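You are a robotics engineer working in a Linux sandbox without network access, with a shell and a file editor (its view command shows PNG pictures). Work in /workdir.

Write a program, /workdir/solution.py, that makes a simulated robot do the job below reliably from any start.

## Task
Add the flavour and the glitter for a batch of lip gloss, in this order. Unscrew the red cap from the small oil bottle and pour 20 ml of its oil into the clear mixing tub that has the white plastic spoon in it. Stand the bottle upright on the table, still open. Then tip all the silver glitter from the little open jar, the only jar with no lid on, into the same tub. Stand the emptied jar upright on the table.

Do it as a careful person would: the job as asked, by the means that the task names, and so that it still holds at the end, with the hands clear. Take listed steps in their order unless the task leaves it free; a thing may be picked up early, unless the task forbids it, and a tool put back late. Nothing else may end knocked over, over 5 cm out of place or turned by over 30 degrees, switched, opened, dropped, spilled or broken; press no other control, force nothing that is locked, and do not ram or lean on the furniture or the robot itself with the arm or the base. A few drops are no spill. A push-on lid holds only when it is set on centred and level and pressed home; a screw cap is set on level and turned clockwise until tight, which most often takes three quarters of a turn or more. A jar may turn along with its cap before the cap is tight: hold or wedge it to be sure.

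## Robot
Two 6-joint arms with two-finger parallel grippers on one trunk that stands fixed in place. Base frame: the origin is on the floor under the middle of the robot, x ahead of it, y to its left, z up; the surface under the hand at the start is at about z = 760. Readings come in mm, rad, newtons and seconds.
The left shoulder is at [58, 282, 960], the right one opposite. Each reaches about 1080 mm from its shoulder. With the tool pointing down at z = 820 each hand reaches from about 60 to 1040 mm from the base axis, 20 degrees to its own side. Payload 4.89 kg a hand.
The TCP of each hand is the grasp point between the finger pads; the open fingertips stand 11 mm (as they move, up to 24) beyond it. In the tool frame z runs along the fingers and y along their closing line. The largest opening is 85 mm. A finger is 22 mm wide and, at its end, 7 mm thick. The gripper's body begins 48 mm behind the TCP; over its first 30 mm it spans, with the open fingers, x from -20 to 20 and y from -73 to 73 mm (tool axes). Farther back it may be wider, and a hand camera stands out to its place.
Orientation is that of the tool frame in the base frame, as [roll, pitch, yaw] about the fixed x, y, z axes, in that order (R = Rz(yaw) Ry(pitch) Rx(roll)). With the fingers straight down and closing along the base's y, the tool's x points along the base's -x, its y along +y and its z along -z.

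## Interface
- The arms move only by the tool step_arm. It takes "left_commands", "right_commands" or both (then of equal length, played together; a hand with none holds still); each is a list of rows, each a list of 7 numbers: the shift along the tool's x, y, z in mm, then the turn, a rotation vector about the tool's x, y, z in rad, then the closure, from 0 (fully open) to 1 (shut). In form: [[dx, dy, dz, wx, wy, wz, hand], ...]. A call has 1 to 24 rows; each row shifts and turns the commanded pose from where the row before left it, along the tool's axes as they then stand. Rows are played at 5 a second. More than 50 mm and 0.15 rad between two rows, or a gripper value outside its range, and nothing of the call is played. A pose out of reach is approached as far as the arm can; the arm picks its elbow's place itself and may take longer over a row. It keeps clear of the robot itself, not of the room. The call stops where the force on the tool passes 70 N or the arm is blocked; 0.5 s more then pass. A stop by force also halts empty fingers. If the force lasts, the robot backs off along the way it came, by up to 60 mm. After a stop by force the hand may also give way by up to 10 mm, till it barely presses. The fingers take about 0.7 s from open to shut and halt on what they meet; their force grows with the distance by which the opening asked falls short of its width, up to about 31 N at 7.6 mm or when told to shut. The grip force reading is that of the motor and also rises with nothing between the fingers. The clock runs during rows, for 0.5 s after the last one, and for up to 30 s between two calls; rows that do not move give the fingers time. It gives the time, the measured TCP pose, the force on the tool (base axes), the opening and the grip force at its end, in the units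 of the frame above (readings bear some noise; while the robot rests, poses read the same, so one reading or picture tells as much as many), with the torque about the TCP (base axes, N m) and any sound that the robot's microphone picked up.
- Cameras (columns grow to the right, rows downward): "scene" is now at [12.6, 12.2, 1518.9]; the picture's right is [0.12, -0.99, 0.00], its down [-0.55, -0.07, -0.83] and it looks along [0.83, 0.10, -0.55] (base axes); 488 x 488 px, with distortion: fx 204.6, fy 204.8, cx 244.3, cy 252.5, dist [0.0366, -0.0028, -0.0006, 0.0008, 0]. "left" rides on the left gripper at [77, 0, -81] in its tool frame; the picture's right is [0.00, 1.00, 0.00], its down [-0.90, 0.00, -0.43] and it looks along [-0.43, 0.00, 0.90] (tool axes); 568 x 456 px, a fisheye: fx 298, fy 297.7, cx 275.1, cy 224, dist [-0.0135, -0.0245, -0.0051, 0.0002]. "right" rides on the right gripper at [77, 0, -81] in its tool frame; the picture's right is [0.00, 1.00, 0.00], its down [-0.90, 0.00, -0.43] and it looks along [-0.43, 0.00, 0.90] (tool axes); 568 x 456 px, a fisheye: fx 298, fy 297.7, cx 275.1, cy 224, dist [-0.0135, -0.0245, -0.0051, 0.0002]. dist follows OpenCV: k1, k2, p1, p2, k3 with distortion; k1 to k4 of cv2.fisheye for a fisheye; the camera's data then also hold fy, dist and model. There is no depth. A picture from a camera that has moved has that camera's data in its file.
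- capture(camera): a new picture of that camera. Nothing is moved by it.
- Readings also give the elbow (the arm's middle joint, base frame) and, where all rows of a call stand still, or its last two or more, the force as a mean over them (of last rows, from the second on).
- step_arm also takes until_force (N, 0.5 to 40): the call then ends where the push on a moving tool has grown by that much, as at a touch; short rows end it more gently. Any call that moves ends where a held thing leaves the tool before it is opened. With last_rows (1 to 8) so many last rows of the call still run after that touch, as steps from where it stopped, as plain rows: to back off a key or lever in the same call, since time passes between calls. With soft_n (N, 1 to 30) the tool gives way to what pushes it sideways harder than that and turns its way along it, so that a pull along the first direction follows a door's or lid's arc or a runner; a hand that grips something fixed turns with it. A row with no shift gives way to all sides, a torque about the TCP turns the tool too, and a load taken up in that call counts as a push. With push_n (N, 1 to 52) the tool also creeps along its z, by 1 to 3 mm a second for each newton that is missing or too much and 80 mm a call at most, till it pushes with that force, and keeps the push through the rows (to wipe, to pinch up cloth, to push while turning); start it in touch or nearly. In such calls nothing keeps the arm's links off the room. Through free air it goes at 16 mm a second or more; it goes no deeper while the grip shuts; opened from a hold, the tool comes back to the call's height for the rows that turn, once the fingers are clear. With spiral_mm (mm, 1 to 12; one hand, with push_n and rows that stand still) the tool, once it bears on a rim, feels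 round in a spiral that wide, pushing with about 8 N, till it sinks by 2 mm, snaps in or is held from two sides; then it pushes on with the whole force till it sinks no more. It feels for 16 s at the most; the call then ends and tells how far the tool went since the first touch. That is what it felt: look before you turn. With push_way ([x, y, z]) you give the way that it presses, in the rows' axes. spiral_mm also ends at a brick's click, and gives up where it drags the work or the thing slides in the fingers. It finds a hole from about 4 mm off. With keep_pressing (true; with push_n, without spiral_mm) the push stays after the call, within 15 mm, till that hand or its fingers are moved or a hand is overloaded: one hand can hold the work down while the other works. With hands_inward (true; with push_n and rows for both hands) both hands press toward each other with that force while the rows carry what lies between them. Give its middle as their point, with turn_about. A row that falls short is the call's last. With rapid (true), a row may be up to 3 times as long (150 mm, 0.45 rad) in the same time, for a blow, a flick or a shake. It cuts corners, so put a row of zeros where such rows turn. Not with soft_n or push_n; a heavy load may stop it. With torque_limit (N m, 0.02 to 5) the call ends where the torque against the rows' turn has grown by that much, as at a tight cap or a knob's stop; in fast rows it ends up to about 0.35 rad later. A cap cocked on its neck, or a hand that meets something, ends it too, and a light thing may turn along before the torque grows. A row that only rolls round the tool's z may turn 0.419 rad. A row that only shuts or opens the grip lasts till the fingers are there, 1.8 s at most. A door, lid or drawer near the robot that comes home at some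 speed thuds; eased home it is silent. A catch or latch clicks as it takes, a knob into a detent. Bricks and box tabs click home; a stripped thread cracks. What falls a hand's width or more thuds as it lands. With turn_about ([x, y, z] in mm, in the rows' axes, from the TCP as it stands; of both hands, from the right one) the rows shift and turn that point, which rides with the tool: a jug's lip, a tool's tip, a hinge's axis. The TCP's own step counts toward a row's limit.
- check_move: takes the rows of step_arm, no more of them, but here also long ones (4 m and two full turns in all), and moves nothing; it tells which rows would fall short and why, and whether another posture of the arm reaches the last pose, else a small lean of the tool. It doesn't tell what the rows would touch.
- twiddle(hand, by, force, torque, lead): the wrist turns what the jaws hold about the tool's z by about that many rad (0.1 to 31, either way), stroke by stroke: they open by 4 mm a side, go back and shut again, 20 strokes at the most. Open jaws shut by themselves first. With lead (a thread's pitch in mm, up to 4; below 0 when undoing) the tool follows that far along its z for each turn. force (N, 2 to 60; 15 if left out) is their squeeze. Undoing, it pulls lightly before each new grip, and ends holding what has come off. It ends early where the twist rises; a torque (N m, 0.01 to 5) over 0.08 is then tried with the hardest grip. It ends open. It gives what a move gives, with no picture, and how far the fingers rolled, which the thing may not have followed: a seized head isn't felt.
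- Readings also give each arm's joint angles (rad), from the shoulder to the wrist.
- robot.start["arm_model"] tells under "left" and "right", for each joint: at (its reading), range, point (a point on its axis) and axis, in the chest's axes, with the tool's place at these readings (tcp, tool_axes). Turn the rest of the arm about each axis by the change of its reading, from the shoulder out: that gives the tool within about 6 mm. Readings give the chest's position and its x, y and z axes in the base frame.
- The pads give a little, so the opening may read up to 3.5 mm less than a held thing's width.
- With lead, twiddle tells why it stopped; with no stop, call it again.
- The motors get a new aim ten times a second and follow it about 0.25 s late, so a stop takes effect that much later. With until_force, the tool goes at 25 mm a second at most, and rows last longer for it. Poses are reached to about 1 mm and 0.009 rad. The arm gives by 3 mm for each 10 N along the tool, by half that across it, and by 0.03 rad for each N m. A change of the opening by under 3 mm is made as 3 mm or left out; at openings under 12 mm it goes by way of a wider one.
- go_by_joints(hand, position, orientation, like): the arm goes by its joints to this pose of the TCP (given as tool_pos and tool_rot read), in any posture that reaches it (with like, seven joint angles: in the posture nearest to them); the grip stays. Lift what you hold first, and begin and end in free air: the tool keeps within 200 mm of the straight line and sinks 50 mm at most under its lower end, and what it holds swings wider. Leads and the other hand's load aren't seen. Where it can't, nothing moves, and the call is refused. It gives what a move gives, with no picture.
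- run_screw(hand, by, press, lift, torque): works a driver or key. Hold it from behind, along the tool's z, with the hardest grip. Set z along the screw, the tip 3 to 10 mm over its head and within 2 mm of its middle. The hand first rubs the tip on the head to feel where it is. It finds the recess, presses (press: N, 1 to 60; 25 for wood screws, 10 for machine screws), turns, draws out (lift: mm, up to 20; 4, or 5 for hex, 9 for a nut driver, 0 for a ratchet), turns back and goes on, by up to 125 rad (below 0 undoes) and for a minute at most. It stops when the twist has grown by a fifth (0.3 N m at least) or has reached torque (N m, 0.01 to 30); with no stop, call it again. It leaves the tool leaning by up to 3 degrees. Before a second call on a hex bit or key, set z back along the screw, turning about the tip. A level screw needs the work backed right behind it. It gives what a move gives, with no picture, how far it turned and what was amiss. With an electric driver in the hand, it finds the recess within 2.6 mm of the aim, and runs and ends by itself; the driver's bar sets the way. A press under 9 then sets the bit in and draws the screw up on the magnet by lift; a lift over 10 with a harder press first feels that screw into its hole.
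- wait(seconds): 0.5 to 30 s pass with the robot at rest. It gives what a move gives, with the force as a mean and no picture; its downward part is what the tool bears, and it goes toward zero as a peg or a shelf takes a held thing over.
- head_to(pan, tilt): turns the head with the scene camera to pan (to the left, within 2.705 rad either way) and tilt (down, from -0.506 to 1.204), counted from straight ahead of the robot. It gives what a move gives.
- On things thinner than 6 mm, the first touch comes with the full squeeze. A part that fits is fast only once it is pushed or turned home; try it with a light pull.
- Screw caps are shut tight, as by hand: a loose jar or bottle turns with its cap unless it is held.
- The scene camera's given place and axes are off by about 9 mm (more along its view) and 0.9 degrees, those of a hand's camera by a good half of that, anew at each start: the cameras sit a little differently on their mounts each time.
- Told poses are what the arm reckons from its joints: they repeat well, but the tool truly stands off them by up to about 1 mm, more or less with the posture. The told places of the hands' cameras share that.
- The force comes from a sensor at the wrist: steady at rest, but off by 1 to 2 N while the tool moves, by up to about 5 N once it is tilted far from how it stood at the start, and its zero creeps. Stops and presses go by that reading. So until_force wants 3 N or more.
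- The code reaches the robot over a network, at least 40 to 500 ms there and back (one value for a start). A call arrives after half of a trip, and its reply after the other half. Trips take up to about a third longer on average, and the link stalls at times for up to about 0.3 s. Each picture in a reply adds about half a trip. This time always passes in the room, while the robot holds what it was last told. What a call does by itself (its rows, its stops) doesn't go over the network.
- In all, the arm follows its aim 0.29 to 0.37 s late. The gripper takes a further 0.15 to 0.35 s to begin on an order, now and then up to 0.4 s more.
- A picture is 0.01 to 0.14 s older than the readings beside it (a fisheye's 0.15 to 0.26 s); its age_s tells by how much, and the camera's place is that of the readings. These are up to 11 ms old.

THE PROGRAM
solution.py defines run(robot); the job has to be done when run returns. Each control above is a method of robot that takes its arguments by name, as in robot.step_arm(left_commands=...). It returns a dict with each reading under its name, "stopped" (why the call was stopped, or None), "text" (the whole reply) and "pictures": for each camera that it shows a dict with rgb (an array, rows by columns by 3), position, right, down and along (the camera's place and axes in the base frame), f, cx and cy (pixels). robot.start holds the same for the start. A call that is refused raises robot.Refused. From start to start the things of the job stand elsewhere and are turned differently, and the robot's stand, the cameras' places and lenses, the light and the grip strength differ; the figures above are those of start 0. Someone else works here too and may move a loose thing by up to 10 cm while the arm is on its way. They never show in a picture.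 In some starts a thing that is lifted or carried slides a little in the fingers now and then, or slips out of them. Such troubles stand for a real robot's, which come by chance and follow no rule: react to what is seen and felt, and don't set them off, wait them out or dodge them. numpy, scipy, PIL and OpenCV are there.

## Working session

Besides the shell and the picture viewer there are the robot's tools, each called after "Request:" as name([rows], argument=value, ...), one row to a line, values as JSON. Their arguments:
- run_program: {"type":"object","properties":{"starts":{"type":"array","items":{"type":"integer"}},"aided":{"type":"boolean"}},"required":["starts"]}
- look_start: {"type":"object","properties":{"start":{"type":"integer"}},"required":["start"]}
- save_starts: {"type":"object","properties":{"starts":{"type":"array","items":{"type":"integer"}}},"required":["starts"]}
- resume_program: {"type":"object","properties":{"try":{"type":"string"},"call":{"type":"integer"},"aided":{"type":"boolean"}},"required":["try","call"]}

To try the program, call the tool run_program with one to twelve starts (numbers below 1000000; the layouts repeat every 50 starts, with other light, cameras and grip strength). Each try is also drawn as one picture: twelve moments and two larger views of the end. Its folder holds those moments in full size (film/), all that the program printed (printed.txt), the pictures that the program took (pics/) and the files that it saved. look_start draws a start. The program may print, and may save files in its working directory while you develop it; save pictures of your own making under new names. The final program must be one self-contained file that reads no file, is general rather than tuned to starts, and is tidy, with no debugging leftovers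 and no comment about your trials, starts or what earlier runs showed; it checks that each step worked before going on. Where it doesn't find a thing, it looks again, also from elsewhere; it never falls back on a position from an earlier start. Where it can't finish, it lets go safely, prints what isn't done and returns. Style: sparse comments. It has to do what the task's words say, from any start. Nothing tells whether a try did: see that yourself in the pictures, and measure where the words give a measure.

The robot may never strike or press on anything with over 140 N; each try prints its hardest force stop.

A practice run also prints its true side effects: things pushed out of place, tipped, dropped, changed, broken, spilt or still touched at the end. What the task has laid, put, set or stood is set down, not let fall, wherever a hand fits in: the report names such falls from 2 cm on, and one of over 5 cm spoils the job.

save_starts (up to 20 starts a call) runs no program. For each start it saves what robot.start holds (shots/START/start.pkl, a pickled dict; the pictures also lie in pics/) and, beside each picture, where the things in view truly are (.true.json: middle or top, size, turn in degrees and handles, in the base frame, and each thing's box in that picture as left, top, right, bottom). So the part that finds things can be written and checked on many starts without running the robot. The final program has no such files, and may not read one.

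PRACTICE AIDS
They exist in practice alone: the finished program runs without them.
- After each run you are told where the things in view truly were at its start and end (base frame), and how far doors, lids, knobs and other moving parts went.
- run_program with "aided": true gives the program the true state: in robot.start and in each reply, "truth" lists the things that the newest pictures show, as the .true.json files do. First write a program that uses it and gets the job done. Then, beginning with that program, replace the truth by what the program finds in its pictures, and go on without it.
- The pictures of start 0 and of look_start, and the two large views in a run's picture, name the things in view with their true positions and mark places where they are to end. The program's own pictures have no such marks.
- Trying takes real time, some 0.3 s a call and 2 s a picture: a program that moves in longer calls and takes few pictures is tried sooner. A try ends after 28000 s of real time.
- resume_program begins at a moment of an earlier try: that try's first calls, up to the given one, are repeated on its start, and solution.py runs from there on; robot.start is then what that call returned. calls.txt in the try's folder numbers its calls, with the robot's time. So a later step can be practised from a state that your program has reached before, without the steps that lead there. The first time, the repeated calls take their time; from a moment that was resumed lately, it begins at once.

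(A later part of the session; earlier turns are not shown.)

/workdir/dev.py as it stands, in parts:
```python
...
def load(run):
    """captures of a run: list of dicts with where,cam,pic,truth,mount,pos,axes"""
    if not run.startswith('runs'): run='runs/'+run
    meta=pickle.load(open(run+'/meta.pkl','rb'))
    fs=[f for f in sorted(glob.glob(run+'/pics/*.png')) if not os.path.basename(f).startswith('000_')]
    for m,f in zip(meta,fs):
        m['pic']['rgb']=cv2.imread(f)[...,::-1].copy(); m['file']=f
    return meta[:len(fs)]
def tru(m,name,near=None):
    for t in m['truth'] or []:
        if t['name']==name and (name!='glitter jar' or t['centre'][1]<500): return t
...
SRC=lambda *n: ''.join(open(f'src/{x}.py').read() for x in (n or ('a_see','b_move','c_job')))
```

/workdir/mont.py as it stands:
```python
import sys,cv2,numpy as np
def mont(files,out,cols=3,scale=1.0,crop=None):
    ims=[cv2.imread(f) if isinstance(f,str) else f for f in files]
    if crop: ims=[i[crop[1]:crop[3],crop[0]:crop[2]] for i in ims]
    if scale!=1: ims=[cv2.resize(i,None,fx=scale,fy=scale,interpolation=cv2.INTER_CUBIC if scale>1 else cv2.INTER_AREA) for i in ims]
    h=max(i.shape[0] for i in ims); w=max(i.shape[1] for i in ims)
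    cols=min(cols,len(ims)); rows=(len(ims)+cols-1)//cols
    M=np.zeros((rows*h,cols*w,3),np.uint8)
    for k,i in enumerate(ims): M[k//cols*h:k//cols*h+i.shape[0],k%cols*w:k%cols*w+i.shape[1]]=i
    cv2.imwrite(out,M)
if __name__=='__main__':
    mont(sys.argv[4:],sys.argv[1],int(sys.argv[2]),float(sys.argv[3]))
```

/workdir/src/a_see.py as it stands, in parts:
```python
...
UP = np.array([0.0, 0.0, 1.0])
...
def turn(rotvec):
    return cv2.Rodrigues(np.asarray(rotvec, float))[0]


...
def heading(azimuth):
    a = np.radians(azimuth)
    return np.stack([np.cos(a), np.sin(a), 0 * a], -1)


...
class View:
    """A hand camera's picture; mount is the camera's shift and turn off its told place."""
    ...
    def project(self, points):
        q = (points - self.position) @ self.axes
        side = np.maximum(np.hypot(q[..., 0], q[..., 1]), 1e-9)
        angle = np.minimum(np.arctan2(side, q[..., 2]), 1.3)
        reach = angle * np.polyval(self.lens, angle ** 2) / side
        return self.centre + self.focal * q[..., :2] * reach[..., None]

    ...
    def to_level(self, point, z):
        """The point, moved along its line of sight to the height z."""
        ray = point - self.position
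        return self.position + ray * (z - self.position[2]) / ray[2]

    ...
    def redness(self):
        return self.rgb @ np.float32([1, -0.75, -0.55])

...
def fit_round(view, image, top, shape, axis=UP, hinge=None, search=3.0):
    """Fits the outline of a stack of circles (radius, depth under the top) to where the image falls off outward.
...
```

```bash
cd /workdir && sed -n 1,420p src/c_job.py
```

```text
# ---------------------------------------------------------------- the job

OIL_GRAMS = 20 * 0.92
# The open bottle's weight once the oil has stopped running at a tilt.
WEIGHTS = (19.5, 22.0, 28.0, 32.0, 38.2, 41.6, 45.3, 54.0)
TILTS = (110.0, 102.0, 96.0, 93.0, 89.0, 87.0, 85.0, 80.0)
EMPTYING_TILT = 141.0
POUR_PITCH = 8.0
TUB_RADIUS = 82.0
WORK_PLACE = np.array([650.0, 220.0, TABLE])
HOLDING_AZIMUTH = -25.0
HOME = {"left": np.array([560.0, 430.0, 1050.0]), "right": np.array([560.0, -430.0, 1050.0])}


class Thing:
    """Something round that stands on its foot, or is held from the side."""

    def __init__(self, name, radius, height, grip_height, pitch):
        self.name, self.radius, self.height = name, radius, height
        self.grip_height, self.pitch, self.width = grip_height, pitch, 2 * radius - 1.5
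        self.foot = None
        self.foot_in_hand = self.axis_in_hand = None

    def note_hold(self, hand, foot, axis):
        self.foot_in_hand = (foot - hand.position) @ hand.axes * [1, 0, 1]
        self.axis_in_hand = unit(axis @ hand.axes * [1, 0, 1])

    def held_at(self, hand):
        return hand.position + hand.axes @ self.foot_in_hand, hand.axes @ self.axis_in_hand

    def standing_pose(self, spot, azimuth):
        axes = frame(azimuth, np.degrees(np.arctan2(-self.axis_in_hand[2], self.axis_in_hand[0])))
        return spot - axes @ self.foot_in_hand, axes


class Job:
    def __init__(self, robot):
        self.start = robot.start
        readings = dict(robot.start)
        self.left, self.right = Hand(robot, readings, "left"), Hand(robot, readings, "right")
        self.bottle = Thing("bottle", BOTTLE_RADIUS, BOTTLE_HEIGHT, 45.0, 17.0)
        self.jar = Thing("jar", JAR_RADIUS, JAR_HEIGHT, 25.0, 27.0)
        self.capped = True
        self.cap = self.tub = self.display = self.spots = None
        self.full_weight = self.weight = self.tilt = None

    # Finding things

    def look_at(self, hand, place, offset=0.0, distance=300.0):
        camera_above = np.sin(hand.angles[4]) < 0
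        for pitch in (50, 40, 30) if camera_above else (60, 50, 40):
            pose = aimed_at(place, distance, frame(hand.arm.azimuth_to(place) + offset, pitch, camera_above))
            pose[0][2] = max(pose[0][2], TRAVEL_HEIGHT)
            if hand.arm.reaches([pose], hand.angles):
                hand.travel(*pose)
                break
        return hand.look()

    def search(self, hand, name, finder, near):
        """Looks at a place and around it, from changing sides, until the finder has a result."""
        for shift, offset in (((0, 0), 0), ((0, 0), 25), ((0, 0), -25), ((0, 170), 0), ((0, -170), 0),
                              ((-150, 0), 0), ((120, 0), 0)):
            found = finder(self.look_at(hand, near + [*shift, 0], offset))
            if found is not None:
                return found
        raise Trouble(f"the {name} can't be found")

    def park(self, hand):
        hand.travel(HOME[hand.side], frame(0, 30) if np.sin(hand.angles[4]) < 0 else frame(0, 70, False))

    def survey(self):
        views = [View(self.start["pictures"][hand.side], hand.mount) for hand in (self.left, self.right)]

        def noting(finder):
            return lambda view: views.append(view) or finder(view)

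        self.display = self.search(self.left, "scale", noting(find_display), np.array([850.0, 380.0, TABLE]))
        self.tub = self.search(self.right, "mixing tub", noting(find_tub), np.array([900.0, 0.0, TABLE + 50]))[0]
        self.spots = bare_spots(views)
        jar, cap = agreed(map(find_jar, views)), agreed(map(find_cap, views))
        if jar is None:
            jar = self.search(self.right, "glitter jar", find_jar, np.array([680.0, -80.0, TABLE]))[0]
        self.jar.foot = jar
        self.park(self.right)
        self.calibrate(self.left, WORK_PLACE if cap is None else cap)
        self.left.move(at_height(self.left.position, TABLE + 270))
        azimuth = self.left.arm.azimuth_to(self.bottle.foot)
        place = at_height(self.bottle.foot, TABLE + 240) - 110 * heading(azimuth)
        self.left.change_posture((place, frame(azimuth, self.bottle.pitch)), SIDE_POSTURE)

    def sight_cap(self, hand, guess):
        """Pictures of the cap with the camera all round it and then near; fewer where it gets lost."""
        top, sightings = at_height(guess, TABLE + CAP_TOP), []
        hand.travel(*aimed_at(top, 130, rolled(frame(hand.arm.azimuth_to(top), 70, False), -1.3)))
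        for step in range(4):
            if step in (1, 2):
                hand.roll(1.3)
            elif step == 3:
                hand.move(*aimed_at(top, 45, hand.axes))
            view = hand.look()
            found = find_cap(view, top)
            if found is None or level_distance(found[0], top) > 40:
                break
            top = view.to_level(found[0], TABLE + CAP_TOP)
            sightings.append((view.picture, (found[0] - view.position) @ view.axes))
        return sightings

    def calibrate(self, hand, guess):
        """Finds out how the hand's camera sits from views of the red cap, and where the bottle stands."""
        for _ in range(4):
            sightings = self.sight_cap(hand, guess)
            if len(sightings) == 4:
                mount, top, miss = solve_mount(sightings)
                if miss < 3:
                    hand.mount, self.bottle.foot = mount, at_height(top, TABLE)
                    return
            guess = self.search(hand, "oil bottle", find_cap, at_height(guess, TABLE))[0]
        raise Trouble("the red cap can't be seen clearly")

    def locate(self, thing, view):
        """Where the thing stands, near where it was last; None if the picture doesn't show it there."""
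        if thing is self.jar:
            found = find_jar(view, around(thing.foot, 150), full=False)
            return None if found is None else fit_jar(view, found[0])
        found = find_cap(view, thing.foot) if self.capped else fit_collar(view, thing.foot)
        level = thing.foot[2] + (CAP_TOP if self.capped else COLLAR_TOP)
        return None if found is None else at_height(view.to_level(found[0], level), thing.foot[2])

    def scale_middle(self):
        middle, azimuth = self.display
        return middle + DISPLAY_TO_MIDDLE * heading(azimuth)

    def obstacles(self, but=None):
        found = [(at_height(self.tub, TABLE + SPOON_TOP), TUB_RADIUS + 12), (self.scale_middle(), 135.0)]
        found += [(thing.foot + (thing.height + 3) * UP, thing.radius) for thing in (self.bottle, self.jar)
                  if thing is not but and thing not in (self.left.held, self.right.held)]
        return found + ([] if self.cap is None else [(self.cap, CAP_RADIUS)])

    def free_spot(self, wish, fits):
        """The bare place nearest to the wish that leaves room to work and passes the test."""
        spots = self.spots[np.argsort(np.linalg.norm(self.spots - wish, axis=1))]
        for room in (120.0, 60.0):
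            free = np.all([np.linalg.norm(spots[:, :2] - top[:2], axis=1) > min(radius, 90) + room
                           for top, radius in self.obstacles()], 0)
            for spot in spots[free][:1500:5]:
                if fits(spot):
                    return spot
        raise Trouble("there is no free place on the table")

    # Taking and standing things

    def grasp_poses(self, thing, foot, axes):
        grip = foot + thing.grip_height * UP
        if thing is self.jar:
            grip = grip - 6 * unit(at_height(axes[:, 2], 0))
        return [aimed_at(grip, back, axes) for back in (140, 95, 50, 25, 0)]

    def grasp_gap(self, hand, thing, foot, axes):
        """The room that the open hand has on its way to the thing; very low where the arm can't go there."""
        poses = self.grasp_poses(thing, foot, axes)
        gap = clearance(poses, hand_balls(85), self.obstacles(but=thing))
        return gap if gap < 0 or hand.arm.reaches(poses[::4], SIDE_POSTURE) else -1000.0

    def grasp_axes(self, hand, thing):
        best, best_gap = None, -5.0
        for pitch in thing.pitch + np.array([0, 10, 20]):
            for offset in (0, 15, -15, 30, -30, 45, -45):
                axes = frame(hand.arm.azimuth_to(thing.foot) + offset, pitch)
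                gap = self.grasp_gap(hand, thing, thing.foot, axes)
                if gap > 10:
                    return axes
                if gap > best_gap:
                    best, best_gap = axes, gap
        if best is None:
            raise Trouble(f"the hand has no way to the {thing.name}")
        return best

    def close_in(self, hand, thing, axes):
        """Goes up to the thing in stages, looking at each; backs out and gives False if it isn't where it was."""
        for stage, limit in ((0, 25), (2, 14), (4, 9)):
            pose = self.grasp_poses(thing, thing.foot, axes)[stage]
            if np.linalg.norm(pose[0] - hand.position) > 110 or stage == 0 and hand.position[2] > pose[0][2] + 30:
                hand.travel(*pose)
            else:
                hand.move(*pose, step=25)
            foot = self.locate(thing, hand.look())
            if foot is None or level_distance(foot, thing.foot) > limit:
                hand.move(self.grasp_poses(thing, thing.foot, axes)[0][0], step=25)
                if foot is None:
                    foot = self.search(hand, thing.name, lambda view: self.locate(thing, view), thing.foot)
                thing.foot = foot
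                return False
            thing.foot = foot
        return True

    def take(self, hand, thing):
        """Grips the thing from the side at its own pitch, by way of a free place if it stands too tight for that."""
        for _ in range(6):
            if hand.held is thing:
                if abs(thing.axis_in_hand[2] + np.sin(np.radians(thing.pitch))) < 0.1:
                    return
                spot, azimuth = self.standing_place(hand, thing, thing.foot)
                self.stand(hand, spot, azimuth)
                self.release(hand)
            if hand.width < 80:
                hand.grip(OPEN)
            axes = self.grasp_axes(hand, thing)
            if self.close_in(hand, thing, axes):
                hand.grip(SHUT)
                if abs(hand.width - thing.width) < 4:
                    hand.held = thing
                    thing.note_hold(hand, thing.foot, UP)
                else:
                    hand.grip(OPEN)
                    hand.move(hand.position - 140 * axes[:, 2], step=25)
        raise Trouble(f"the {thing.name} can't be gripped")

    def check_hold(self, hand):
        """Looks how the open bottle sits in the fingers, as it may have slid."""
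        if hand.held is self.bottle and not self.capped:
            found = fit_collar(hand.look(), *self.bottle.held_at(hand), hinge=hand.axes[:, 1])
            if found is not None:
                collar, axis = found
                self.bottle.note_hold(hand, collar - COLLAR_TOP * axis, axis)

    def standing_place(self, hand, thing, wish):
        def fits(spot):
            return self.grasp_gap(hand, thing, spot, frame(hand.arm.azimuth_to(spot), thing.pitch)) > 10

        spot = self.free_spot(at_height(wish, TABLE), fits)
        return spot, hand.arm.azimuth_to(spot)

    def touch_down(self, hand, level):
        """Lowers the hand until what it holds bears on something, which should be about when it is at the level."""
        for _ in range(2):
            if not hand.move(at_height(hand.position, level - 12), step=2.5, until_force=3.5):
                raise Trouble("nothing is felt where the table should be")
            if hand.position[2] < level + 4:
                break

    def stand(self, hand, spot, azimuth):
        thing = hand.held
        position, axes = thing.standing_pose(spot, azimuth)
        hand.travel(position + 35 * UP, axes)
        self.check_hold(hand)
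        position, axes = thing.standing_pose(spot, azimuth)
        hand.move(position + 11 * UP, axes, step=15)
        self.touch_down(hand, position[2])
        thing.foot = at_height(thing.held_at(hand)[0], spot[2])
        thing.note_hold(hand, thing.foot, UP)

    def release(self, hand):
        """Lets go, backs off and sees that the thing stands; gives that picture."""
        thing, hand.held = hand.held, None
        hand.grip(OPEN)
        hand.move(hand.position - 140 * hand.axes[:, 2], step=30)
        view = hand.look()
        foot = self.locate(thing, view)
        if foot is None:
            back = hand.position, hand.axes
            foot = self.search(hand, f"{thing.name}, upright,", lambda other: self.locate(thing, other), thing.foot)
            hand.travel(*back)
        thing.foot = foot
        return view

    # The cap

    def hold_for_opening(self):
        left, right, bottle = self.left, self.right, self.bottle
        axes = frame(HOLDING_AZIMUTH, bottle.pitch)

        def fits(spot):
            return (self.grasp_gap(left, bottle, spot, axes) > 15
                    and right.arm.reaches([(spot + 180 * UP, frame(HOLDING_AZIMUTH + 180, 90))], TOP_POSTURE))

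        self.take(left, bottle)
        self.stand(left, self.free_spot(WORK_PLACE, fits), HOLDING_AZIMUTH)
        if abs(left.position[2] - TABLE - bottle.grip_height) > 3:
            left.held = None
            left.grip(0.35)
            left.move(at_height(left.position, TABLE + bottle.grip_height), axes, step=5)
            left.grip(SHUT)
            left.held = bottle

    def unscrew(self):
        right = self.right
        self.hold_for_opening()
        self.calibrate(right, self.bottle.foot)
        self.bottle.note_hold(self.left, self.bottle.foot, UP)
        axes = frame(HOLDING_AZIMUTH + 180, 90)
        grip = self.bottle.foot + (CAP_TOP + 10.5) * UP
        loose, swing, rise = 0.55, 0.75, 0.7
        right.closure = loose
        right.follow([(grip + 40 * UP, axes), (grip + 30 * UP, rolled(axes, swing))])
        for stroke in range(12):
            right.move(grip + stroke * rise * UP, rolled(axes, swing), step=15)
            right.grip(SHUT)
            if abs(right.width - 2 * CAP_RADIUS) > 3.5:
                raise Trouble("the fingers missed the cap")
            right.roll(-2 * swing, rise, spin=0.26)
            if stroke >= 4 and not right.move(right.position + 14 * UP, step=2.5, until_force=6):
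                self.capped = False
                return
            right.grip(loose)
            right.roll(2 * swing)
        raise Trouble("the cap doesn't come off")

    def lay_cap(self):
        left, right = self.left, self.right
        axes = frame(HOLDING_AZIMUTH + 180, 90)
        holder = [(at_height(left.position - back * heading(HOLDING_AZIMUTH), TABLE + 200), 60.0)
                  for back in (0, 90, 180, 270)]

        def fits(spot):
            poses = [(spot + height * UP, axes) for height in (25, 140)]
            return (clearance(poses, hand_balls(45), self.obstacles() + holder) > 15
                    and right.arm.reaches(poses, right.angles))

        spot = self.free_spot(self.bottle.foot + 170 * heading(HOLDING_AZIMUTH - 70), fits)
        right.follow([(at_height(right.position, TABLE + 140), right.axes), (spot + 140 * UP, axes),
                      (spot + 33 * UP, axes)])
        if abs(right.width - 2 * CAP_RADIUS) > 3.5:
            raise Trouble("the cap slipped out of the fingers")
        self.touch_down(right, TABLE + 24)
        self.cap = spot + 15 * UP
        right.grip(0.4)
        right.closure = OPEN
        right.follow([(spot + 100 * UP, axes), (HOME["right"] + [60, 150, 0], axes)])
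        right.change_posture((HOME["right"] + [100, 100, -30], frame(30, 30)), SIDE_POSTURE)

    def uncap(self):
        if self.capped:
            self.unscrew()
        self.lay_cap()

    # Pouring

    def pour_poses(self, thing, azimuth, way, short, tilts):
        """Poses that roll the held thing to the tilts, its mouth over the tub and all else just clear of it."""
        axes, axis = frame(azimuth, POUR_PITCH), thing.axis_in_hand
        mouth = thing.foot_in_hand + thing.height * axis
        body = [[*(thing.foot_in_hand + along * axis), thing.radius + 3] for along in (12, thing.height / 2)]
        balls = np.vstack([hand_balls(thing.width), body])
        poses = []
        for tilt in np.radians(tilts):
            roll = np.arccos(np.clip((np.cos(tilt) - axis[2] * axes[2, 2]) / (axis[0] * axes[2, 0]), -1, 1))
            turned = rolled(axes, way * roll)
            position = self.tub - short * heading(azimuth) - turned @ mouth
            centres = position + balls[:, :3] @ turned.T
            outside = np.maximum(np.linalg.norm((centres - self.tub)[:, :2], axis=1) - balls[:, 3] - TUB_RADIUS, 0)
            floor = np.maximum(TABLE + SPOON_TOP + 6 - outside, TABLE + 45)
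            poses.append((position + np.max(floor + balls[:, 3] - centres[:, 2]) * UP, turned))
        return poses

    def plan_pour(self, hand, tilts):
        way = 1 if hand is self.left else -1
        for short in (10, 22, 32):
            for offset in (0, 10, -10, 20, -20):
                poses = self.pour_poses(hand.held, hand.arm.azimuth_to(self.tub) + offset, way, short, tilts)
                if hand.arm.reaches(poses[:-1:4] + poses[-1:], SIDE_POSTURE):
                    return poses
        raise Trouble("the tub is out of reach")

    def watch_tub(self, watcher):
        def finder(view):
            return find_tub(view, around(self.tub, 230))

        view = self.look_at(watcher, self.tub, 35 if watcher is self.right else -35, 250.0)
        self.tub = (finder(view) or self.search(watcher, "mixing tub", finder, self.tub))[0]

    def come_over_tub(self, hand, watcher, tilts):
        """Brings the held thing over the tub, not yet running, and gives the poses for the tilts."""
        self.watch_tub(watcher)
        for _ in range(4):
            poses = self.plan_pour(hand, tilts)
            hand.travel(*poses[0])
            self.check_hold(hand)
            poses = self.plan_pour(hand, tilts)
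            hand.follow(poses[:4])
            found = find_tub(watcher.look(), around(self.tub, 230))
            if found is not None and level_distance(found[0], self.tub) < 14:
                return poses
            hand.follow(poses[3::-1])
            self.park(hand)
            self.watch_tub(watcher)
        raise Trouble("the tub isn't seen under the hand")

    def weigh(self):
        left, bottle = self.left, self.bottle
        self.take(left, bottle)
        middle, azimuth = self.display
        left.travel(at_height(middle, TRAVEL_HEIGHT) - 130 * heading(azimuth + 35), frame(azimuth - 5, bottle.pitch))
        self.display = find_display(left.look(), around(middle, 170), 1.0) or self.display
        self.stand(left, self.scale_middle(), self.display[1] - 5)
        view = self.release(left)

        def reading(picture):
            found = find_display(picture, around(self.display[0], 70), 0.75)
            grams = found and read_grams(picture, *found)
            return grams if grams and grams >= 15 else None

        return reading(view) or self.search(left, "scale's reading", reading, self.display[0])

    def pour_oil(self):
        left = self.left
        if self.full_weight is None:
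            self.full_weight = self.weight = self.weigh()
        for _ in range(6):
            if self.weight is None:
                self.weight = self.weigh()
            poured = self.full_weight - self.weight
            if poured > OIL_GRAMS - 1.5:
                print(f"Oil poured: {poured} g by the scale, about {poured / OIL_GRAMS * 20:.0f} ml.")
                return
            begins, ends = np.interp([self.weight, self.full_weight - OIL_GRAMS], WEIGHTS, TILTS)
            tilt = ends if self.tilt is None else self.tilt + ends - begins
            self.take(left, self.bottle)
            tilts = np.r_[10, 25, 40, 50, np.arange(57, begins - 8, 7), np.arange(begins - 6, tilt, 1.5), tilt]
```

```bash
cd /workdir && sed -n '421,$p' src/c_job.py; cat src/z_dev.py; cat dev.py; cat mk.sh
```

```text
            poses = self.come_over_tub(left, self.right, tilts)
            self.weight, self.tilt = None, tilt
            left.follow(poses[4:])
            left.move(*poses[-1])
            left.wait(7)
            left.follow(poses[-4:3:-3] + poses[3::-1])
        raise Trouble("the oil doesn't run as it should")

    def put_down(self, hand, thing, wish):
        self.take(hand, thing)
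        self.stand(hand, *self.standing_place(hand, thing, wish))
        return self.release(hand)

    def stand_bottle(self):
        self.park(self.right)
        self.put_down(self.left, self.bottle, WORK_PLACE + [0, 60, 0])
        self.park(self.left)

    def pour_glitter(self):
        right, jar = self.right, self.jar
        tilts = np.r_[20, 35, 50, 62, np.arange(70, 95, 7), np.arange(95, EMPTYING_TILT, 3), EMPTYING_TILT]
        for _ in range(3):
            self.take(right, jar)
            poses = self.come_over_tub(right, self.left, tilts)
            right.follow(poses[4:])
            right.wait(2.5)
            right.follow(poses[-3:3:-2] + poses[3::-1])
            right.travel(*jar.standing_pose(jar.foot + 60 * UP, right.arm.azimuth_to(jar.foot)))
            if glitter_share(right.look(), *jar.held_at(right)) < 0.02:
                return
        raise Trouble("glitter is left in the jar")

    def stand_jar(self):
        self.park(self.left)
        self.put_down(self.right, self.jar, self.jar.foot)
        self.park(self.right)

    def let_go(self):
        """Stands down whatever is still held and takes the hands away."""
        for hand in (self.right, self.left):
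            try:
                if hand.held is not None:
                    self.stand(hand, *self.standing_place(hand, hand.held, hand.held.foot))
                    hand.held = None
                    hand.grip(OPEN)
                    hand.move(hand.position - 80 * hand.axes[:, 2], step=30)
                elif hand.closure != OPEN:
                    hand.grip(0.4)
                self.park(hand)
            except Trouble as trouble:
                print(f"While letting go: {trouble}.")


def run(robot):
    job = Job(robot)
    steps = [("find the things", job.survey), ("unscrew the cap", job.uncap), ("pour 20 ml of oil", job.pour_oil),
             ("stand the bottle on the table", job.stand_bottle), ("tip in the glitter", job.pour_glitter),
             ("stand the jar on the table", job.stand_jar)]
    slips = 0
    while steps:
        try:
            steps[0][1]()
            steps.pop(0)
        except Trouble as trouble:
            slips += 1
            if isinstance(trouble, Slipped) and slips <= 4:
                print(f"Trying again: {trouble}.")
                continue
            print(f"Stopped: {trouble}. Not done: {', '.join(name for name, _ in steps)}.")
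            job.let_go()
            return
    print("Done.")


import pickle as _pk, traceback as _tb, time as _tm
_final_run = run
class _Spy:
    def __init__(s, robot):
        s._r, s.start, s.Refused, s._log, s._meta = robot, robot.start, robot.Refused, open('log.txt', 'w'), []
    def __getattr__(s, name):
        def f(**k):
            where = '>'.join(x.name for x in _tb.extract_stack()[:-1] if x.name not in ('run', 'call', 'play', 'follow', '<module>', '<lambda>', 'look'))
            where = where[max(where.find(x) for x in ('survey', 'uncap', 'pour_oil', 'stand_bottle', 'pour_glitter', 'stand_jar', 'let_go')):]
            r = getattr(s._r, name)(**k)
            if name == 'capture':
                h = k['camera']; job = _JOB[0]; hand = getattr(job, h, None); p = r['pictures'][h]
                s._meta.append(dict(where=where, cam=h, pic={a: b for a, b in p.items() if a != 'rgb'}, truth=r.get('truth'), mount=hand and hand.mount.copy(), pos=hand and hand.position, axes=hand and hand.axes))
                _pk.dump(s._meta, open('meta.pkl', 'wb'))
                t = {x['name'][:4]: (x.get('centre'), x.get('tilt')) for x in r.get('truth') or [] if x['name'][:4] in ('cher', 'glit', 'mixi')}
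                print(f"  PIC {len(s._meta)} {h} {where} {t}", file=s._log, flush=True)
            else:
                h = k.get('hand') or ('right' if 'right_commands' in k else 'left')
                print(f"{r['time']:.1f} {h[0]} {where} n{len(k.get(h + '_commands', []))} {r[h + '_tool_pos']} w{r[h + '_grip_width']} F{r[h + '_force']} {(r['stopped'] or '')[:110]}", file=s._log, flush=True)
            return r
        return f
_JOB = []
def _trace(owner, name):
    f = owner[name] if isinstance(owner, dict) else getattr(owner, name)
    def g(*a, **k):
        r = f(*a, **k); print('     =', name, r, file=_SPY[0]._log, flush=True); return r
    owner.__setitem__(name, g) if isinstance(owner, dict) else setattr(owner, name, g)
_SPY = []
def run(robot):
    np.set_printoptions(precision=3, suppress=True, linewidth=200)
    init = Job.__init__
    def spy_init(s, r): init(s, r); _JOB.append(s)
    Job.__init__ = spy_init
    _SPY.append(_Spy(robot))
    for n in ('find_cap', 'fit_collar', 'find_jar', 'fit_jar', 'find_tub', 'find_display', 'read_grams', 'glitter_share', 'solve_mount'): _trace(globals(), n)
    _final_run(_SPY[0])
    j = _JOB[0]
    print('t', j.left.readings['time'], 'weights', j.full_weight, j.weight, 'tilt', j.tilt)
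import pickle,glob,json,os,sys,time,numpy as np,cv2
from mont import mont
np.set_printoptions(precision=2,suppress=True,linewidth=200)
def load(run):
    """captures of a run: list of dicts with where,cam,pic,truth,mount,pos,axes"""
    if not run.startswith('runs'): run='runs/'+run
    meta=pickle.load(open(run+'/meta.pkl','rb'))
    fs=[f for f in sorted(glob.glob(run+'/pics/*.png')) if not os.path.basename(f).startswith('000_')]
    for m,f in zip(meta,fs):
        m['pic']['rgb']=cv2.imread(f)[...,::-1].copy(); m['file']=f
    return meta[:len(fs)]
def tru(m,name,near=None):
    for t in m['truth'] or []:
        if t['name']==name and (name!='glitter jar' or t['centre'][1]<500): return t
def startpic(run,h):
    p=json.load(open(f'runs/{run}/pics/000_{h}.json')); p['rgb']=cv2.imread(f'runs/{run}/pics/000_{h}.png')[...,::-1].copy(); return p
SRC=lambda *n: ''.join(open(f'src/{x}.py').read() for x in (n or ('a_see','b_move','c_job')))
#!/bin/bash
# mk.sh [final|extra.py]: builds solution.py
cd /workdir
if [ "$1" = final ]; then cat src/a_see.py src/b_move.py src/c_job.py > solution.py
else cat src/a_see.py src/b_move.py src/c_job.py $1 src/z_dev.py > solution.py; fi
python3 -c "import ast;ast.parse(open('solution.py').read())"; wc -l solution.py
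```

```bash
cd /workdir && cat t8.py; cat mont.py; cat t7.py; cat t6.py; ls runs
```

```text
from dev import *
src=SRC('a_see').replace("    return top + x[:3], turn(hinge * x[3]) @ axis, float(found.mean())","    EDGE[:]=[(base+offset[:,None]*normal),normal,found,outward,(circles*across).sum(2).argmax(0)]\n    return top + x[:3], turn(hinge * x[3]) @ axis, float(found.mean())")
EDGE=[]; exec(src)
Z=np.zeros(6); data=[]; caps=[]; ims=[]
for k,run in enumerate(['011_start1','011_start14','011_start15','011_start19']):
    M=load(run); c=[tru(m,'cherry oil bottle') for m in M if tru(m,'cherry oil bottle')][0]['centre']; c=at_height(c,856); caps.append(c)
    for m in M:
        if m['cam']!='left': continue
        v=View(m['pic'],Z); dist=np.linalg.norm(c-v.position)
        if dist>260: continue
        t,_,sh=fit_round(v,v.redness(),c,CAP_SHAPE,z_slack=30,search=8); t,_,sh=fit_round(v,v.redness(),t,CAP_SHAPE,z_slack=30)
        f=find_cap(v,c,30.)
        print(run,round(dist),t-c,sh,f and f[1])
        data.append((k,m['pic'],[e.copy() for e in EDGE]))
        if k==1 or k==2:
            p=v.project(t-[0,0,6]); s=298/dist; z=240/(44*s); A=np.float32([[z,0,120-z*p[0]],[0,z,120-z*p[1]]])
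            im=cv2.warpAffine(m['pic']['rgb'][...,::-1].copy(),A,(240,240),flags=cv2.INTER_CUBIC)
            for q,ok in zip(EDGE[0],EDGE[2]): cv2.circle(im,tuple(int(a) for a in A@[*q,1]),1,(0,255,0) if ok else (255,0,0),-1)
            ims.append(im)
mont(ims,'/tmp/m.png',6)
def res(x,show=False):
    sh=np.array([[x[0],0],[x[1],x[2]],[x[3],x[4]]]); out=[]
    for n,(k,pic,(P,N,ok,o,which)) in enumerate(data):
        v=View(pic,x[6+9*k:12+9*k]); c=x[12+9*k:15+9*k]+caps[k]+x[42+3*n:45+3*n]
        r=((v.project(c+sh[which,0][:,None]*o-sh[which,1][:,None]*UP)-P)*N).sum(1)+x[5]
        out.append(r[ok]/0.6); out.append(x[42+3*n:45+3*n]/0.6)
        if show: print(k,n,r[ok].std().round(2),r[ok].mean().round(2),x[42+3*n:45+3*n])
    for k in range(4): out+=[x[6+9*k:9+9*k]/4,x[9+9*k:12+9*k]/0.006,x[12+9*k:15+9*k]/0.5]
    return np.concatenate(out)
x=np.r_[11.8,12.1,13,11.5,19,0,np.zeros(36+3*len(data))]
x=least_squares(res,x,loss='soft_l1').x; res(x,True); print(x[:6]); print(x[6:42].reshape(4,9)*[1,1,1,57,57,57,1,1,1])
import sys,cv2,numpy as np
def mont(files,out,cols=3,scale=1.0,crop=None):
    ims=[cv2.imread(f) if isinstance(f,str) else f for f in files]
    if crop: ims=[i[crop[1]:crop[3],crop[0]:crop[2]] for i in ims]
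    if scale!=1: ims=[cv2.resize(i,None,fx=scale,fy=scale,interpolation=cv2.INTER_CUBIC if scale>1 else cv2.INTER_AREA) for i in ims]
    h=max(i.shape[0] for i in ims); w=max(i.shape[1] for i in ims)
    cols=min(cols,len(ims)); rows=(len(ims)+cols-1)//cols
    M=np.zeros((rows*h,cols*w,3),np.uint8)
    for k,i in enumerate(ims): M[k//cols*h:k//cols*h+i.shape[0],k%cols*w:k%cols*w+i.shape[1]]=i
    cv2.imwrite(out,M)
if __name__=='__main__':
    mont(sys.argv[4:],sys.argv[1],int(sys.argv[2]),float(sys.argv[3]))
exec(open('src/a_see.py').read().replace("        if best < 0.7","        print('  ',scores.argmax(),round(float(best),2),round(float(second),2),end='')\n        if best < 0.7"))
import pickle; from mont import mont
np.set_printoptions(precision=1,suppress=True,linewidth=200)
Z=np.zeros(6)
fs=[(f'runs/010_start0/d{k}_scale.pkl',n) for k,n in enumerate([50,50,48,42,41,38,38,32,28,22,19])]+[('runs/008_start0/d0_scale.pkl',51),('runs/008_start0/d5_scale.pkl',48),('runs/009_start0/d0_scale.pkl',34)]
for f,n in fs:
    d=pickle.load(open(f,'rb')); v=View(d['pic'],Z); m,az=find_display(v,around([824,460],80),0.75)
    t=[x for x in d['truth'] if x['name']=='cherry oil bottle'][0]
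    c=fit_collar(v,at_height(t['centre'],778))
    print(' ',n,read_grams(v,m,az),c and c[0]-at_height(t['centre'],778))
ims=[]
for s in range(0,30,3):
    d=pickle.load(open(f'shots/{s}/start.pkl','rb')); vs=[View(d['pictures'][h],Z) for h in('left','right')]
    g=level_grid(AREA,TABLE,3.0); im=vs[0].sample(g).clip(0,255).astype(np.uint8)
    for p in bare_spots(vs): im[int((p[0]-AREA[0])/3),int((p[1]-AREA[2])/3)]=(0,0,255)
    ims.append(im[::-1,::-1,::-1].copy())
mont(ims,'/tmp/m.png',3,1.1)
exec(open('src/a_see.py').read())
import pickle
Z=np.zeros(6)
fs=[(f'runs/010_start0/d{k}_scale.pkl',n) for k,n in enumerate([50,50,48,42,41,38,38,32,28,22,19])]+[('runs/008_start0/d0_scale.pkl',51),('runs/008_start0/d5_scale.pkl',48),('runs/009_start0/d0_scale.pkl',34)]
cells={}
for f,n in fs:
    d=pickle.load(open(f,'rb')); v=View(d['pic'],Z); m,az=find_display(v,around([824,460],80),0.75)
    for dig,x in zip(str(n),(-15.5,-4.0)):
        g=v.sample(patch(m+x*heading(az-90)+2.3*heading(az),az,6,8.25,0.25))[...,1]
        ink=np.clip((np.percentile(g,90)-g)/(np.percentile(g,90)-np.percentile(g,5)),0,1)
        cells.setdefault(dig,[]).append(cv2.resize(ink,(8,11),interpolation=cv2.INTER_AREA))
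T={k:np.mean(v,0) for k,v in cells.items()}
T['6']=T['9'][::-1,::-1]
im=np.zeros((66*4,48*4),np.uint8)
P=np.array([(4,3),(44,3),(44,12),(33,29),(27,45),(25,63),(13,63),(15,45),(22,29),(32,13),(4,13)])*4
cv2.fillPoly(im,[P],255); T['7']=cv2.resize(cv2.GaussianBlur(im/255.,(0,0),8),(8,11),interpolation=cv2.INTER_AREA)
for r in range(11): print(' '.join(''.join('.-+#'[int(min(3,x*4))] for x in T[str(k)][r]) for k in range(10)))
002_start1
004_start0
005_start0
006_start0
007_start0
008_start0
009_start0
010_start0
011_start1
011_start14
011_start15
011_start19
012_start14
012_start16
012_start2
012_start6
013_start16
013_start2
013_start6
```

```bash
cd /workdir && python3 -c "
from dev import *
ms=load('013_start2')
for i,m in enumerate(ms): print(i,m['cam'],m['where'],os.path.basename(m['file']))
print(ms[-1]['truth'])
"
```

```text
0 left survey>search>look_at 002_left.png
1 right survey>search>look_at 004_right.png
2 left survey>calibrate>sight_cap 008_left.png
3 left survey>calibrate>sight_cap 010_left.png
4 left survey>calibrate>sight_cap 013_left.png
5 left survey>calibrate>sight_cap 015_left.png
6 left uncap>unscrew>hold_for_opening>take>close_in 021_left.png
7 left uncap>unscrew>hold_for_opening>take>close_in 023_left.png
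8 left uncap>unscrew>hold_for_opening>take>close_in 025_left.png
9 right uncap>unscrew>calibrate>sight_cap 033_right.png
10 right uncap>unscrew>calibrate>sight_cap 036_right.png
11 right uncap>unscrew>calibrate>sight_cap 038_right.png
12 right uncap>unscrew>calibrate>sight_cap 040_right.png
13 left pour_oil>weigh 081_left.png
14 left pour_oil>weigh>stand>check_hold 084_left.png
15 left pour_oil>weigh>release 090_left.png
16 left pour_oil>take>close_in 092_left.png
17 left pour_oil>take>close_in 094_left.png
18 left pour_oil>take>close_in 096_left.png
19 right pour_oil>come_over_tub>watch_tub>look_at 100_right.png
20 left pour_oil>come_over_tub>check_hold 102_left.png
21 right pour_oil>come_over_tub 105_right.png
22 left pour_oil>weigh 112_left.png
23 left pour_oil>weigh>stand>check_hold 115_left.png
24 left pour_oil>weigh>release 120_left.png
25 left stand_bottle>put_down>take>close_in 124_left.png
26 left stand_bottle>put_down>take>close_in 126_left.png
27 left stand_bottle>put_down>take>close_in 128_left.png
28 left stand_bottle>put_down>stand>check_hold 132_left.png
29 left stand_bottle>put_down>release 138_left.png
30 right pour_glitter>take>close_in 141_right.png
31 right pour_glitter>take>close_in 143_right.png
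32 right pour_glitter>take>close_in 145_right.png
33 left pour_glitter>come_over_tub>watch_tub>look_at 149_left.png
34 left pour_glitter>come_over_tub 152_left.png
35 right pour_glitter 160_right.png
36 right stand_jar>put_down>release 168_right.png
[{'name': 'cherry oil bottle', 'centre': [693.0, 260.0, 806.0], 'size': [36.0, 36.0, 93.0], 'yaw': -74.0, 'tilt': 0, 'foot_top_z': [760.0, 853.0]}, {'name': 'mixing tub', 'centre': [860.0, 50.0, 799.0], 'size': [140.0, 151.0, 68.0], 'yaw': -76.0, 'tilt': 0, 'foot_top_z': [765.0, 834.0]}, {'name': 'work table', 'top': [875.0, 0.0, 760.0], 'size': [1760.0, 780.0], 'yaw': -90.0}, {'name': 'glitter jar', 'centre': [671.0, -134.0, 776.0], 'size': [42.0, 42.0, 32.0], 'yaw': -129.0, 'tilt': 0, 'foot_top_z': [760.0, 792.0]}, {'name': 'lid', 'centre': [600.0, -300.0, 764.0], 'size': [42.0, 42.0, 8.0], 'yaw': -90.0, 'tilt': 0, 'foot_top_z': [760.0, 768.0]}, {'name': 'lid', 'centre': [638.0, 51.0, 767.0], 'size': [25.0, 25.0, 14.0], 'yaw': -42.0, 'tilt': 0, 'foot_top_z': [760.0, 774.0]}, {'name': 'pigment pouch', 'centre': [839.0, -90.0, 768.0], 'size': [75.0, 6.0, 112.0], 'yaw': -42.0, 'tilt': 90, 'foot_top_z': [765.0, 771.0]}, {'name': 'pigment pouch', 'centre': [811.0, -381.0, 763.0], 'size': [75.0, 6.0, 112.0], 'yaw': -86.0, 'tilt': 90, 'foot_top_z': [760.0, 766.0]}, {'name': 'kitchen scale tare button', 'centre': [774.0, 405.0, 779.0], 'handles': [[774.0, 405.0, 781.0]], 'moves': 'slides', 'axis': [0.0, 0.0, -1.0], 'now': -0.0, 'shut_open': [0.0, 2.0]}, {'name': 'blue pouch zip', 'centre': [867.0, -59.0, 768.0], 'handles': [[875.0, -50.0, 768.0]], 'moves': 'turns', 'axis': [0.74, -0.67, 0.0], 'pivot': [857.0, -70.0, 768.0], 'now': -0.0, 'shut_open': [0.0, 70.0]}, {'name': 'red pouch zip', 'centre': [852.0, -378.0, 763.0], 'handles':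 [[864.0, -378.0, 763.0]], 'moves': 'turns', 'axis': [0.07, -1.0, 0.0], 'pivot': [837.0, -379.0, 762.0], 'now': -0.0, 'shut_open': [0.0, 70.0]}, {'name': 'pigment pouch', 'centre': [808.0, -488.0, 763.0], 'size': [75.0, 6.0, 112.0], 'yaw': -93.0, 'tilt': 90, 'foot_top_z': [760.0, 766.0]}, {'name': 'plastic spoon', 'centre': [863.0, 81.0, 805.0], 'size': [142.0, 24.0, 12.0], 'yaw': -137.0, 'tilt': 35, 'foot_top_z': [760.0, 849.0]}, {'name': 'kitchen scale', 'centre': [860.0, 460.0, 769.0], 'size': [170.0, 220.0, 18.0], 'yaw': -90.0, 'tilt': 0, 'foot_top_z': [760.0, 778.0]}, {'name': 'lid', 'centre': [780.0, 700.0, 791.0], 'size': [42.0, 42.0, 8.0], 'yaw': -87.0, 'tilt': 0, 'foot_top_z': [787.0, 795.0]}, {'name': 'purple pouch zip', 'centre': [850.0, -490.0, 763.0], 'handles': [[861.0, -491.0, 763.0]], 'moves': 'turns', 'axis': [-0.05, -1.0, 0.0], 'pivot': [834.0, -489.0, 762.0], 'now': -0.0, 'shut_open': [0.0, 70.0]}]
```

```bash
cd /workdir && cat > t13.py <<'E'
from dev import *
exec(SRC('a_see'))
ims=[]
for run in ['013_start2','013_start16']:
    for m in load(run):
        if m['cam']=='right' and ('pour_glitter' in m['where'] or 'stand_jar' in m['where']):
            v=View(m['pic'],m['mount']); t=tru(m,'glitter jar')
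            c=np.array(t['centre']); dist=np.linalg.norm(c-v.position)
            p=v.project(c); s=298/dist; z=300/(64*s); A=np.float32([[z,0,150-z*p[0]],[0,z,150-z*p[1]]])
            im=cv2.warpAffine(m['pic']['rgb'][...,::-1].copy(),A,(300,300),flags=cv2.INTER_CUBIC)
            for h,r,col in ((-16,21,(0,255,0)),(16,19,(0,0,255))):
                for q in v.project(c+h*UP+r*heading(np.arange(0,360,15.))): cv2.circle(im,tuple(int(a) for a in A@[*q,1]),1,col,-1)
            ims.append(im); print(run,m['where'],round(dist),c,t['tilt'])
mont(ims,'/tmp/m.png',5)
E
python3 t13.py
```

```text
013_start2 pour_glitter>take>close_in 248 [ 691. -179.  776.] 0
013_start2 pour_glitter>take>close_in 167 [ 691. -179.  776.] 0
013_start2 pour_glitter>take>close_in 125 [ 691. -179.  776.] 0
013_start2 pour_glitter 125 [ 692. -181.  836.] 0
013_start2 stand_jar>put_down>release 249 [ 671. -134.  776.] 0
013_start16 pour_glitter>take>close_in 243 [750. -30. 776.] 0
013_start16 pour_glitter>take>close_in 162 [750. -30. 776.] 0
013_start16 pour_glitter>take>close_in 120 [750. -30. 776.] 0
013_start16 pour_glitter 120 [749. -30. 836.] 0
013_start16 stand_jar>put_down>release 245 [708. -56. 776.] 0
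```

View /tmp/m.png

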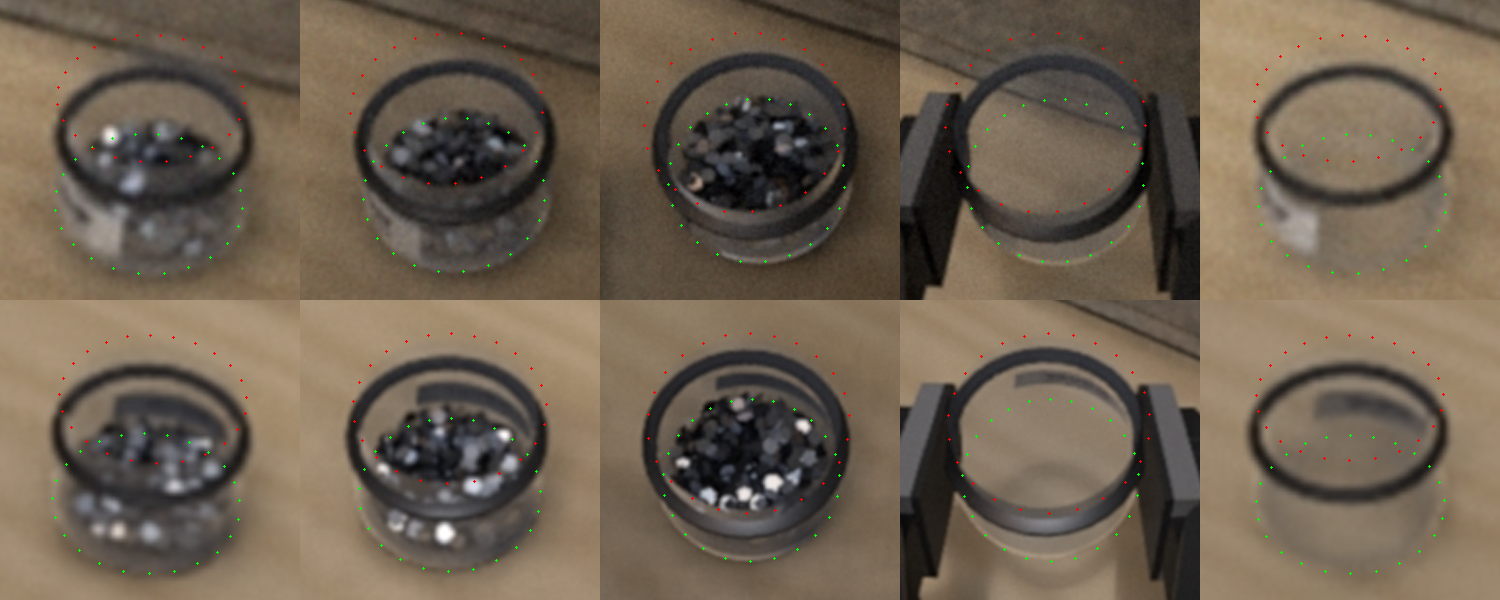

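```bash
cd /workdir && cat > t14.py <<'E'
from dev import *
src=SRC('a_see').replace("    return top + x[:3], turn(hinge * x[3]) @ axis, float(found.mean())","    EDGE[:]=[(base+offset[:,None]*normal),normal,found,outward,(circles*across).sum(2).argmax(0)]\n    return top + x[:3], turn(hinge * x[3]) @ axis, float(found.mean())")
EDGE=[]; exec(src)
def fit(name,half,img,H,shape,sel,runs):
    data=[]
    for run in runs:
        for m in load(run):
            if not sel(m): continue
            v=View(m['pic'],m['mount']); t=tru(m,name)
            if t is None or t['tilt']>0: continue
            c=np.array(t['centre'])-half*UP
            top,_,sh=fit_round(v,img(v),c+H*UP,shape,search=2)
            print(run,m['where'][-30:],round(np.linalg.norm(c-v.position)),top-c,round(sh,2), v.to_level(top,c[2]+H)-c)
            data.append((v,c,[e.copy() for e in EDGE]))
    def res(x):
        sh=np.array([[x[0],x[1]],[x[2],x[3]]]); out=[]
        for n,(v,c,(P,N,ok,o,which)) in enumerate(data):
            cc=c+x[5+3*n:8+3*n]
            r=((v.project(cc+sh[which,0][:,None]*o+sh[which,1][:,None]*UP)-P)*N).sum(1)+x[4]
            out+= [r[ok]/0.6, x[5+3*n:8+3*n]/0.5]
        return np.concatenate(out+[[(x[0]-x[2])/0.3]])
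    x=least_squares(res,np.r_[shape[0][0],H,shape[1][0],H-shape[1][1],0,np.zeros(3*len(data))],loss='soft_l1').x
    print(x[:5]); print(x[5:].reshape(-1,3).T)
R=['013_start2','013_start16','013_start6']
fit('glitter jar',16,lambda v:-v.rgb[...,0],25.5,((19.5,0),(19.5,2.5)),lambda m:m['cam']=='right' and ('pour_glitter' in m['where'] or 'stand_jar' in m['where']),R)
fit('cherry oil bottle',46.5,lambda v:v.redness(),78,((11.8,0),(11.8,1.2)),lambda m:m['cam']=='left' and ('pour_oil' in m['where'] or 'stand_bottle' in m['where']) and ('close_in' in m['where'] or m['where'].endswith('release')),R)
E
python3 t14.py
```

```text
013_start2 pour_glitter>take>close_in 259 [-6.9  -3.32 29.65] 0.89 [-2.95 -1.88 25.5 ]
013_start2 pour_glitter>take>close_in 180 [-4.61 -3.71 29.45] 0.94 [-2.   -2.33 25.5 ]
013_start2 pour_glitter>take>close_in 140 [-2.4  -2.89 29.23] 0.94 [-0.96 -1.91 25.5 ]
013_start2 pour_glitter 140 [-3.09 -2.37 29.16] 0.73 [-1.63 -1.49 25.5 ]
013_start2 stand_jar>put_down>release 261 [-5.   -3.5  28.61] 0.98 [-2.19 -1.99 25.5 ]
013_start16 pour_glitter>take>close_in 254 [-6.57 -3.03 29.75] 0.91 [-2.71 -1.18 25.5 ]
013_start16 pour_glitter>take>close_in 176 [-4.79 -2.15 30.14] 0.97 [-1.81 -0.3  25.5 ]
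013_start16 pour_glitter>take>close_in 134 [-3.06 -1.07 30.15] 0.98 [-1.29  0.14 25.5 ]
013_start16 pour_glitter 135 [-2.74 -0.51 30.16] 0.67 [-0.91  0.66 25.5 ]
013_start16 stand_jar>put_down>release 256 [-5.48 -2.74 29.34] 1.0 [-2.   -0.71 25.5 ]
[21.34 22.65 21.29 20.47 -0.94]
[[-0.13  0.21  0.31 -0.3   0.32 -0.06 -0.12 -0.44 -0.11  0.12]
 [-0.86 -1.16 -1.06 -0.68 -0.67  0.1   0.77  0.74  1.18  0.53]
 [-0.22 -0.51 -0.45 -0.59 -0.01  0.03  0.16  0.52  0.72  0.45]]
013_start2 pour_oil>weigh>release 262 [-5.33  1.06 82.84] 0.8 [ 3.64  0.29 78.  ]
013_start2 pour_oil>take>close_in 262 [-6.05 -0.2  82.94] 0.72 [ 2.95  0.28 78.  ]
013_start2 pour_oil>take>close_in 186 [-3.65  0.77 81.96] 0.95 [ 1.63  1.05 78.  ]
013_start2 pour_oil>take>close_in 152 [-1.93  0.93 81.07] 0.98 [ 0.78  1.09 78.  ]
013_start2 pour_oil>weigh>release 262 [-5.74  0.45 82.7 ] 0.77 [ 2.75 -0.29 78.  ]
013_start2 _bottle>put_down>take>close_in 261 [-4.99 -0.53 82.59] 0.7 [ 3.48 -0.1  78.  ]
013_start2 _bottle>put_down>take>close_in 185 [-3.43 -0.41 82.06] 0.95 [ 1.9  -0.08 78.  ]
013_start2 _bottle>put_down>take>close_in 151 [-1.31  0.15 81.07] 0.98 [ 1.43  0.29 78.  ]
013_start2 stand_bottle>put_down>release 262 [-6.69  2.43 83.26] 0.94 [ 2.64  0.08 78.  ]
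013_start16 pour_oil>weigh>release 277 [-6.85  0.84 81.36] 0.8 [-0.58  0.28 78.  ]
013_start16 pour_oil>take>close_in 277 [-6.46  0.86 81.17] 0.73 [-0.84  0.48 78.  ]
013_start16 pour_oil>take>close_in 199 [-4.97  0.23 80.97] 0.97 [-1.03 -0.07 78.  ]
013_start16 pour_oil>take>close_in 163 [-3.39 -0.13 80.83] 0.97 [-0.66 -0.4  78.  ]
013_start16 pour_oil>weigh>release 276 [-5.83  0.59 81.26] 0.7 [ 0.23  0.05 78.  ]
013_start16 _bottle>put_down>take>close_in 276 [-6.23  0.94 81.03] 0.78 [-0.83  0.55 78.  ]
013_start16 _bottle>put_down>take>close_in 200 [-3.8   0.1  80.74] 0.89 [-0.09 -0.17 78.  ]
013_start16 _bottle>put_down>take>close_in 163 [-2.85 -0.24 81.08] 0.97 [ 0.04 -0.49 78.  ]
013_start16 stand_bottle>put_down>release 277 [-6.36  1.64 81.75] 0.84 [ 0.18  0.08 78.  ]
013_start6 pour_oil>weigh>release 249 [-3.04  1.   82.35] 0.7 [ 5.63  0.47 78.  ]
013_start6 pour_oil>take>close_in 249 [-3.75  0.06 82.74] 0.7 [ 5.56  0.15 78.  ]
013_start6 pour_oil>take>close_in 171 [-1.94  0.08 82.  ] 0.67 [ 3.93  0.29 78.  ]
013_start6 pour_oil>take>close_in 137 [-0.45 -0.87 83.45] 0.89 [ 4.95 -0.44 78.  ]
013_start6 pour_oil>weigh>release 248 [-4.6   2.96 82.32] 0.78 [ 3.78 -0.22 78.  ]
[12.08 79.39 12.01 78.09  0.17]
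[[ 0.35  0.08 -0.59 -0.5   0.1   0.35 -0.33  0.09 -0.04 -0.18 -0.24 -1.56 -1.56 -0.19 -0.18 -0.39 -1.04 -0.18  1.58  0.8   0.85  0.76  0.63]
 [ 0.55  0.11  0.94  1.02 -0.04 -0.26 -0.21  0.23  0.73  0.22  0.41 -0.02 -0.29  0.08  0.5  -0.16 -0.38  0.18  0.71  0.1   0.18 -0.77  0.95]
 [ 0.43  0.24  0.3   0.02  0.11  0.37  0.35  0.09  0.25 -1.54 -1.64 -0.97 -0.49 -1.05 -1.68 -1.15 -0.26 -1.11  0.69  1.12  0.69  2.8   0.26]]
```

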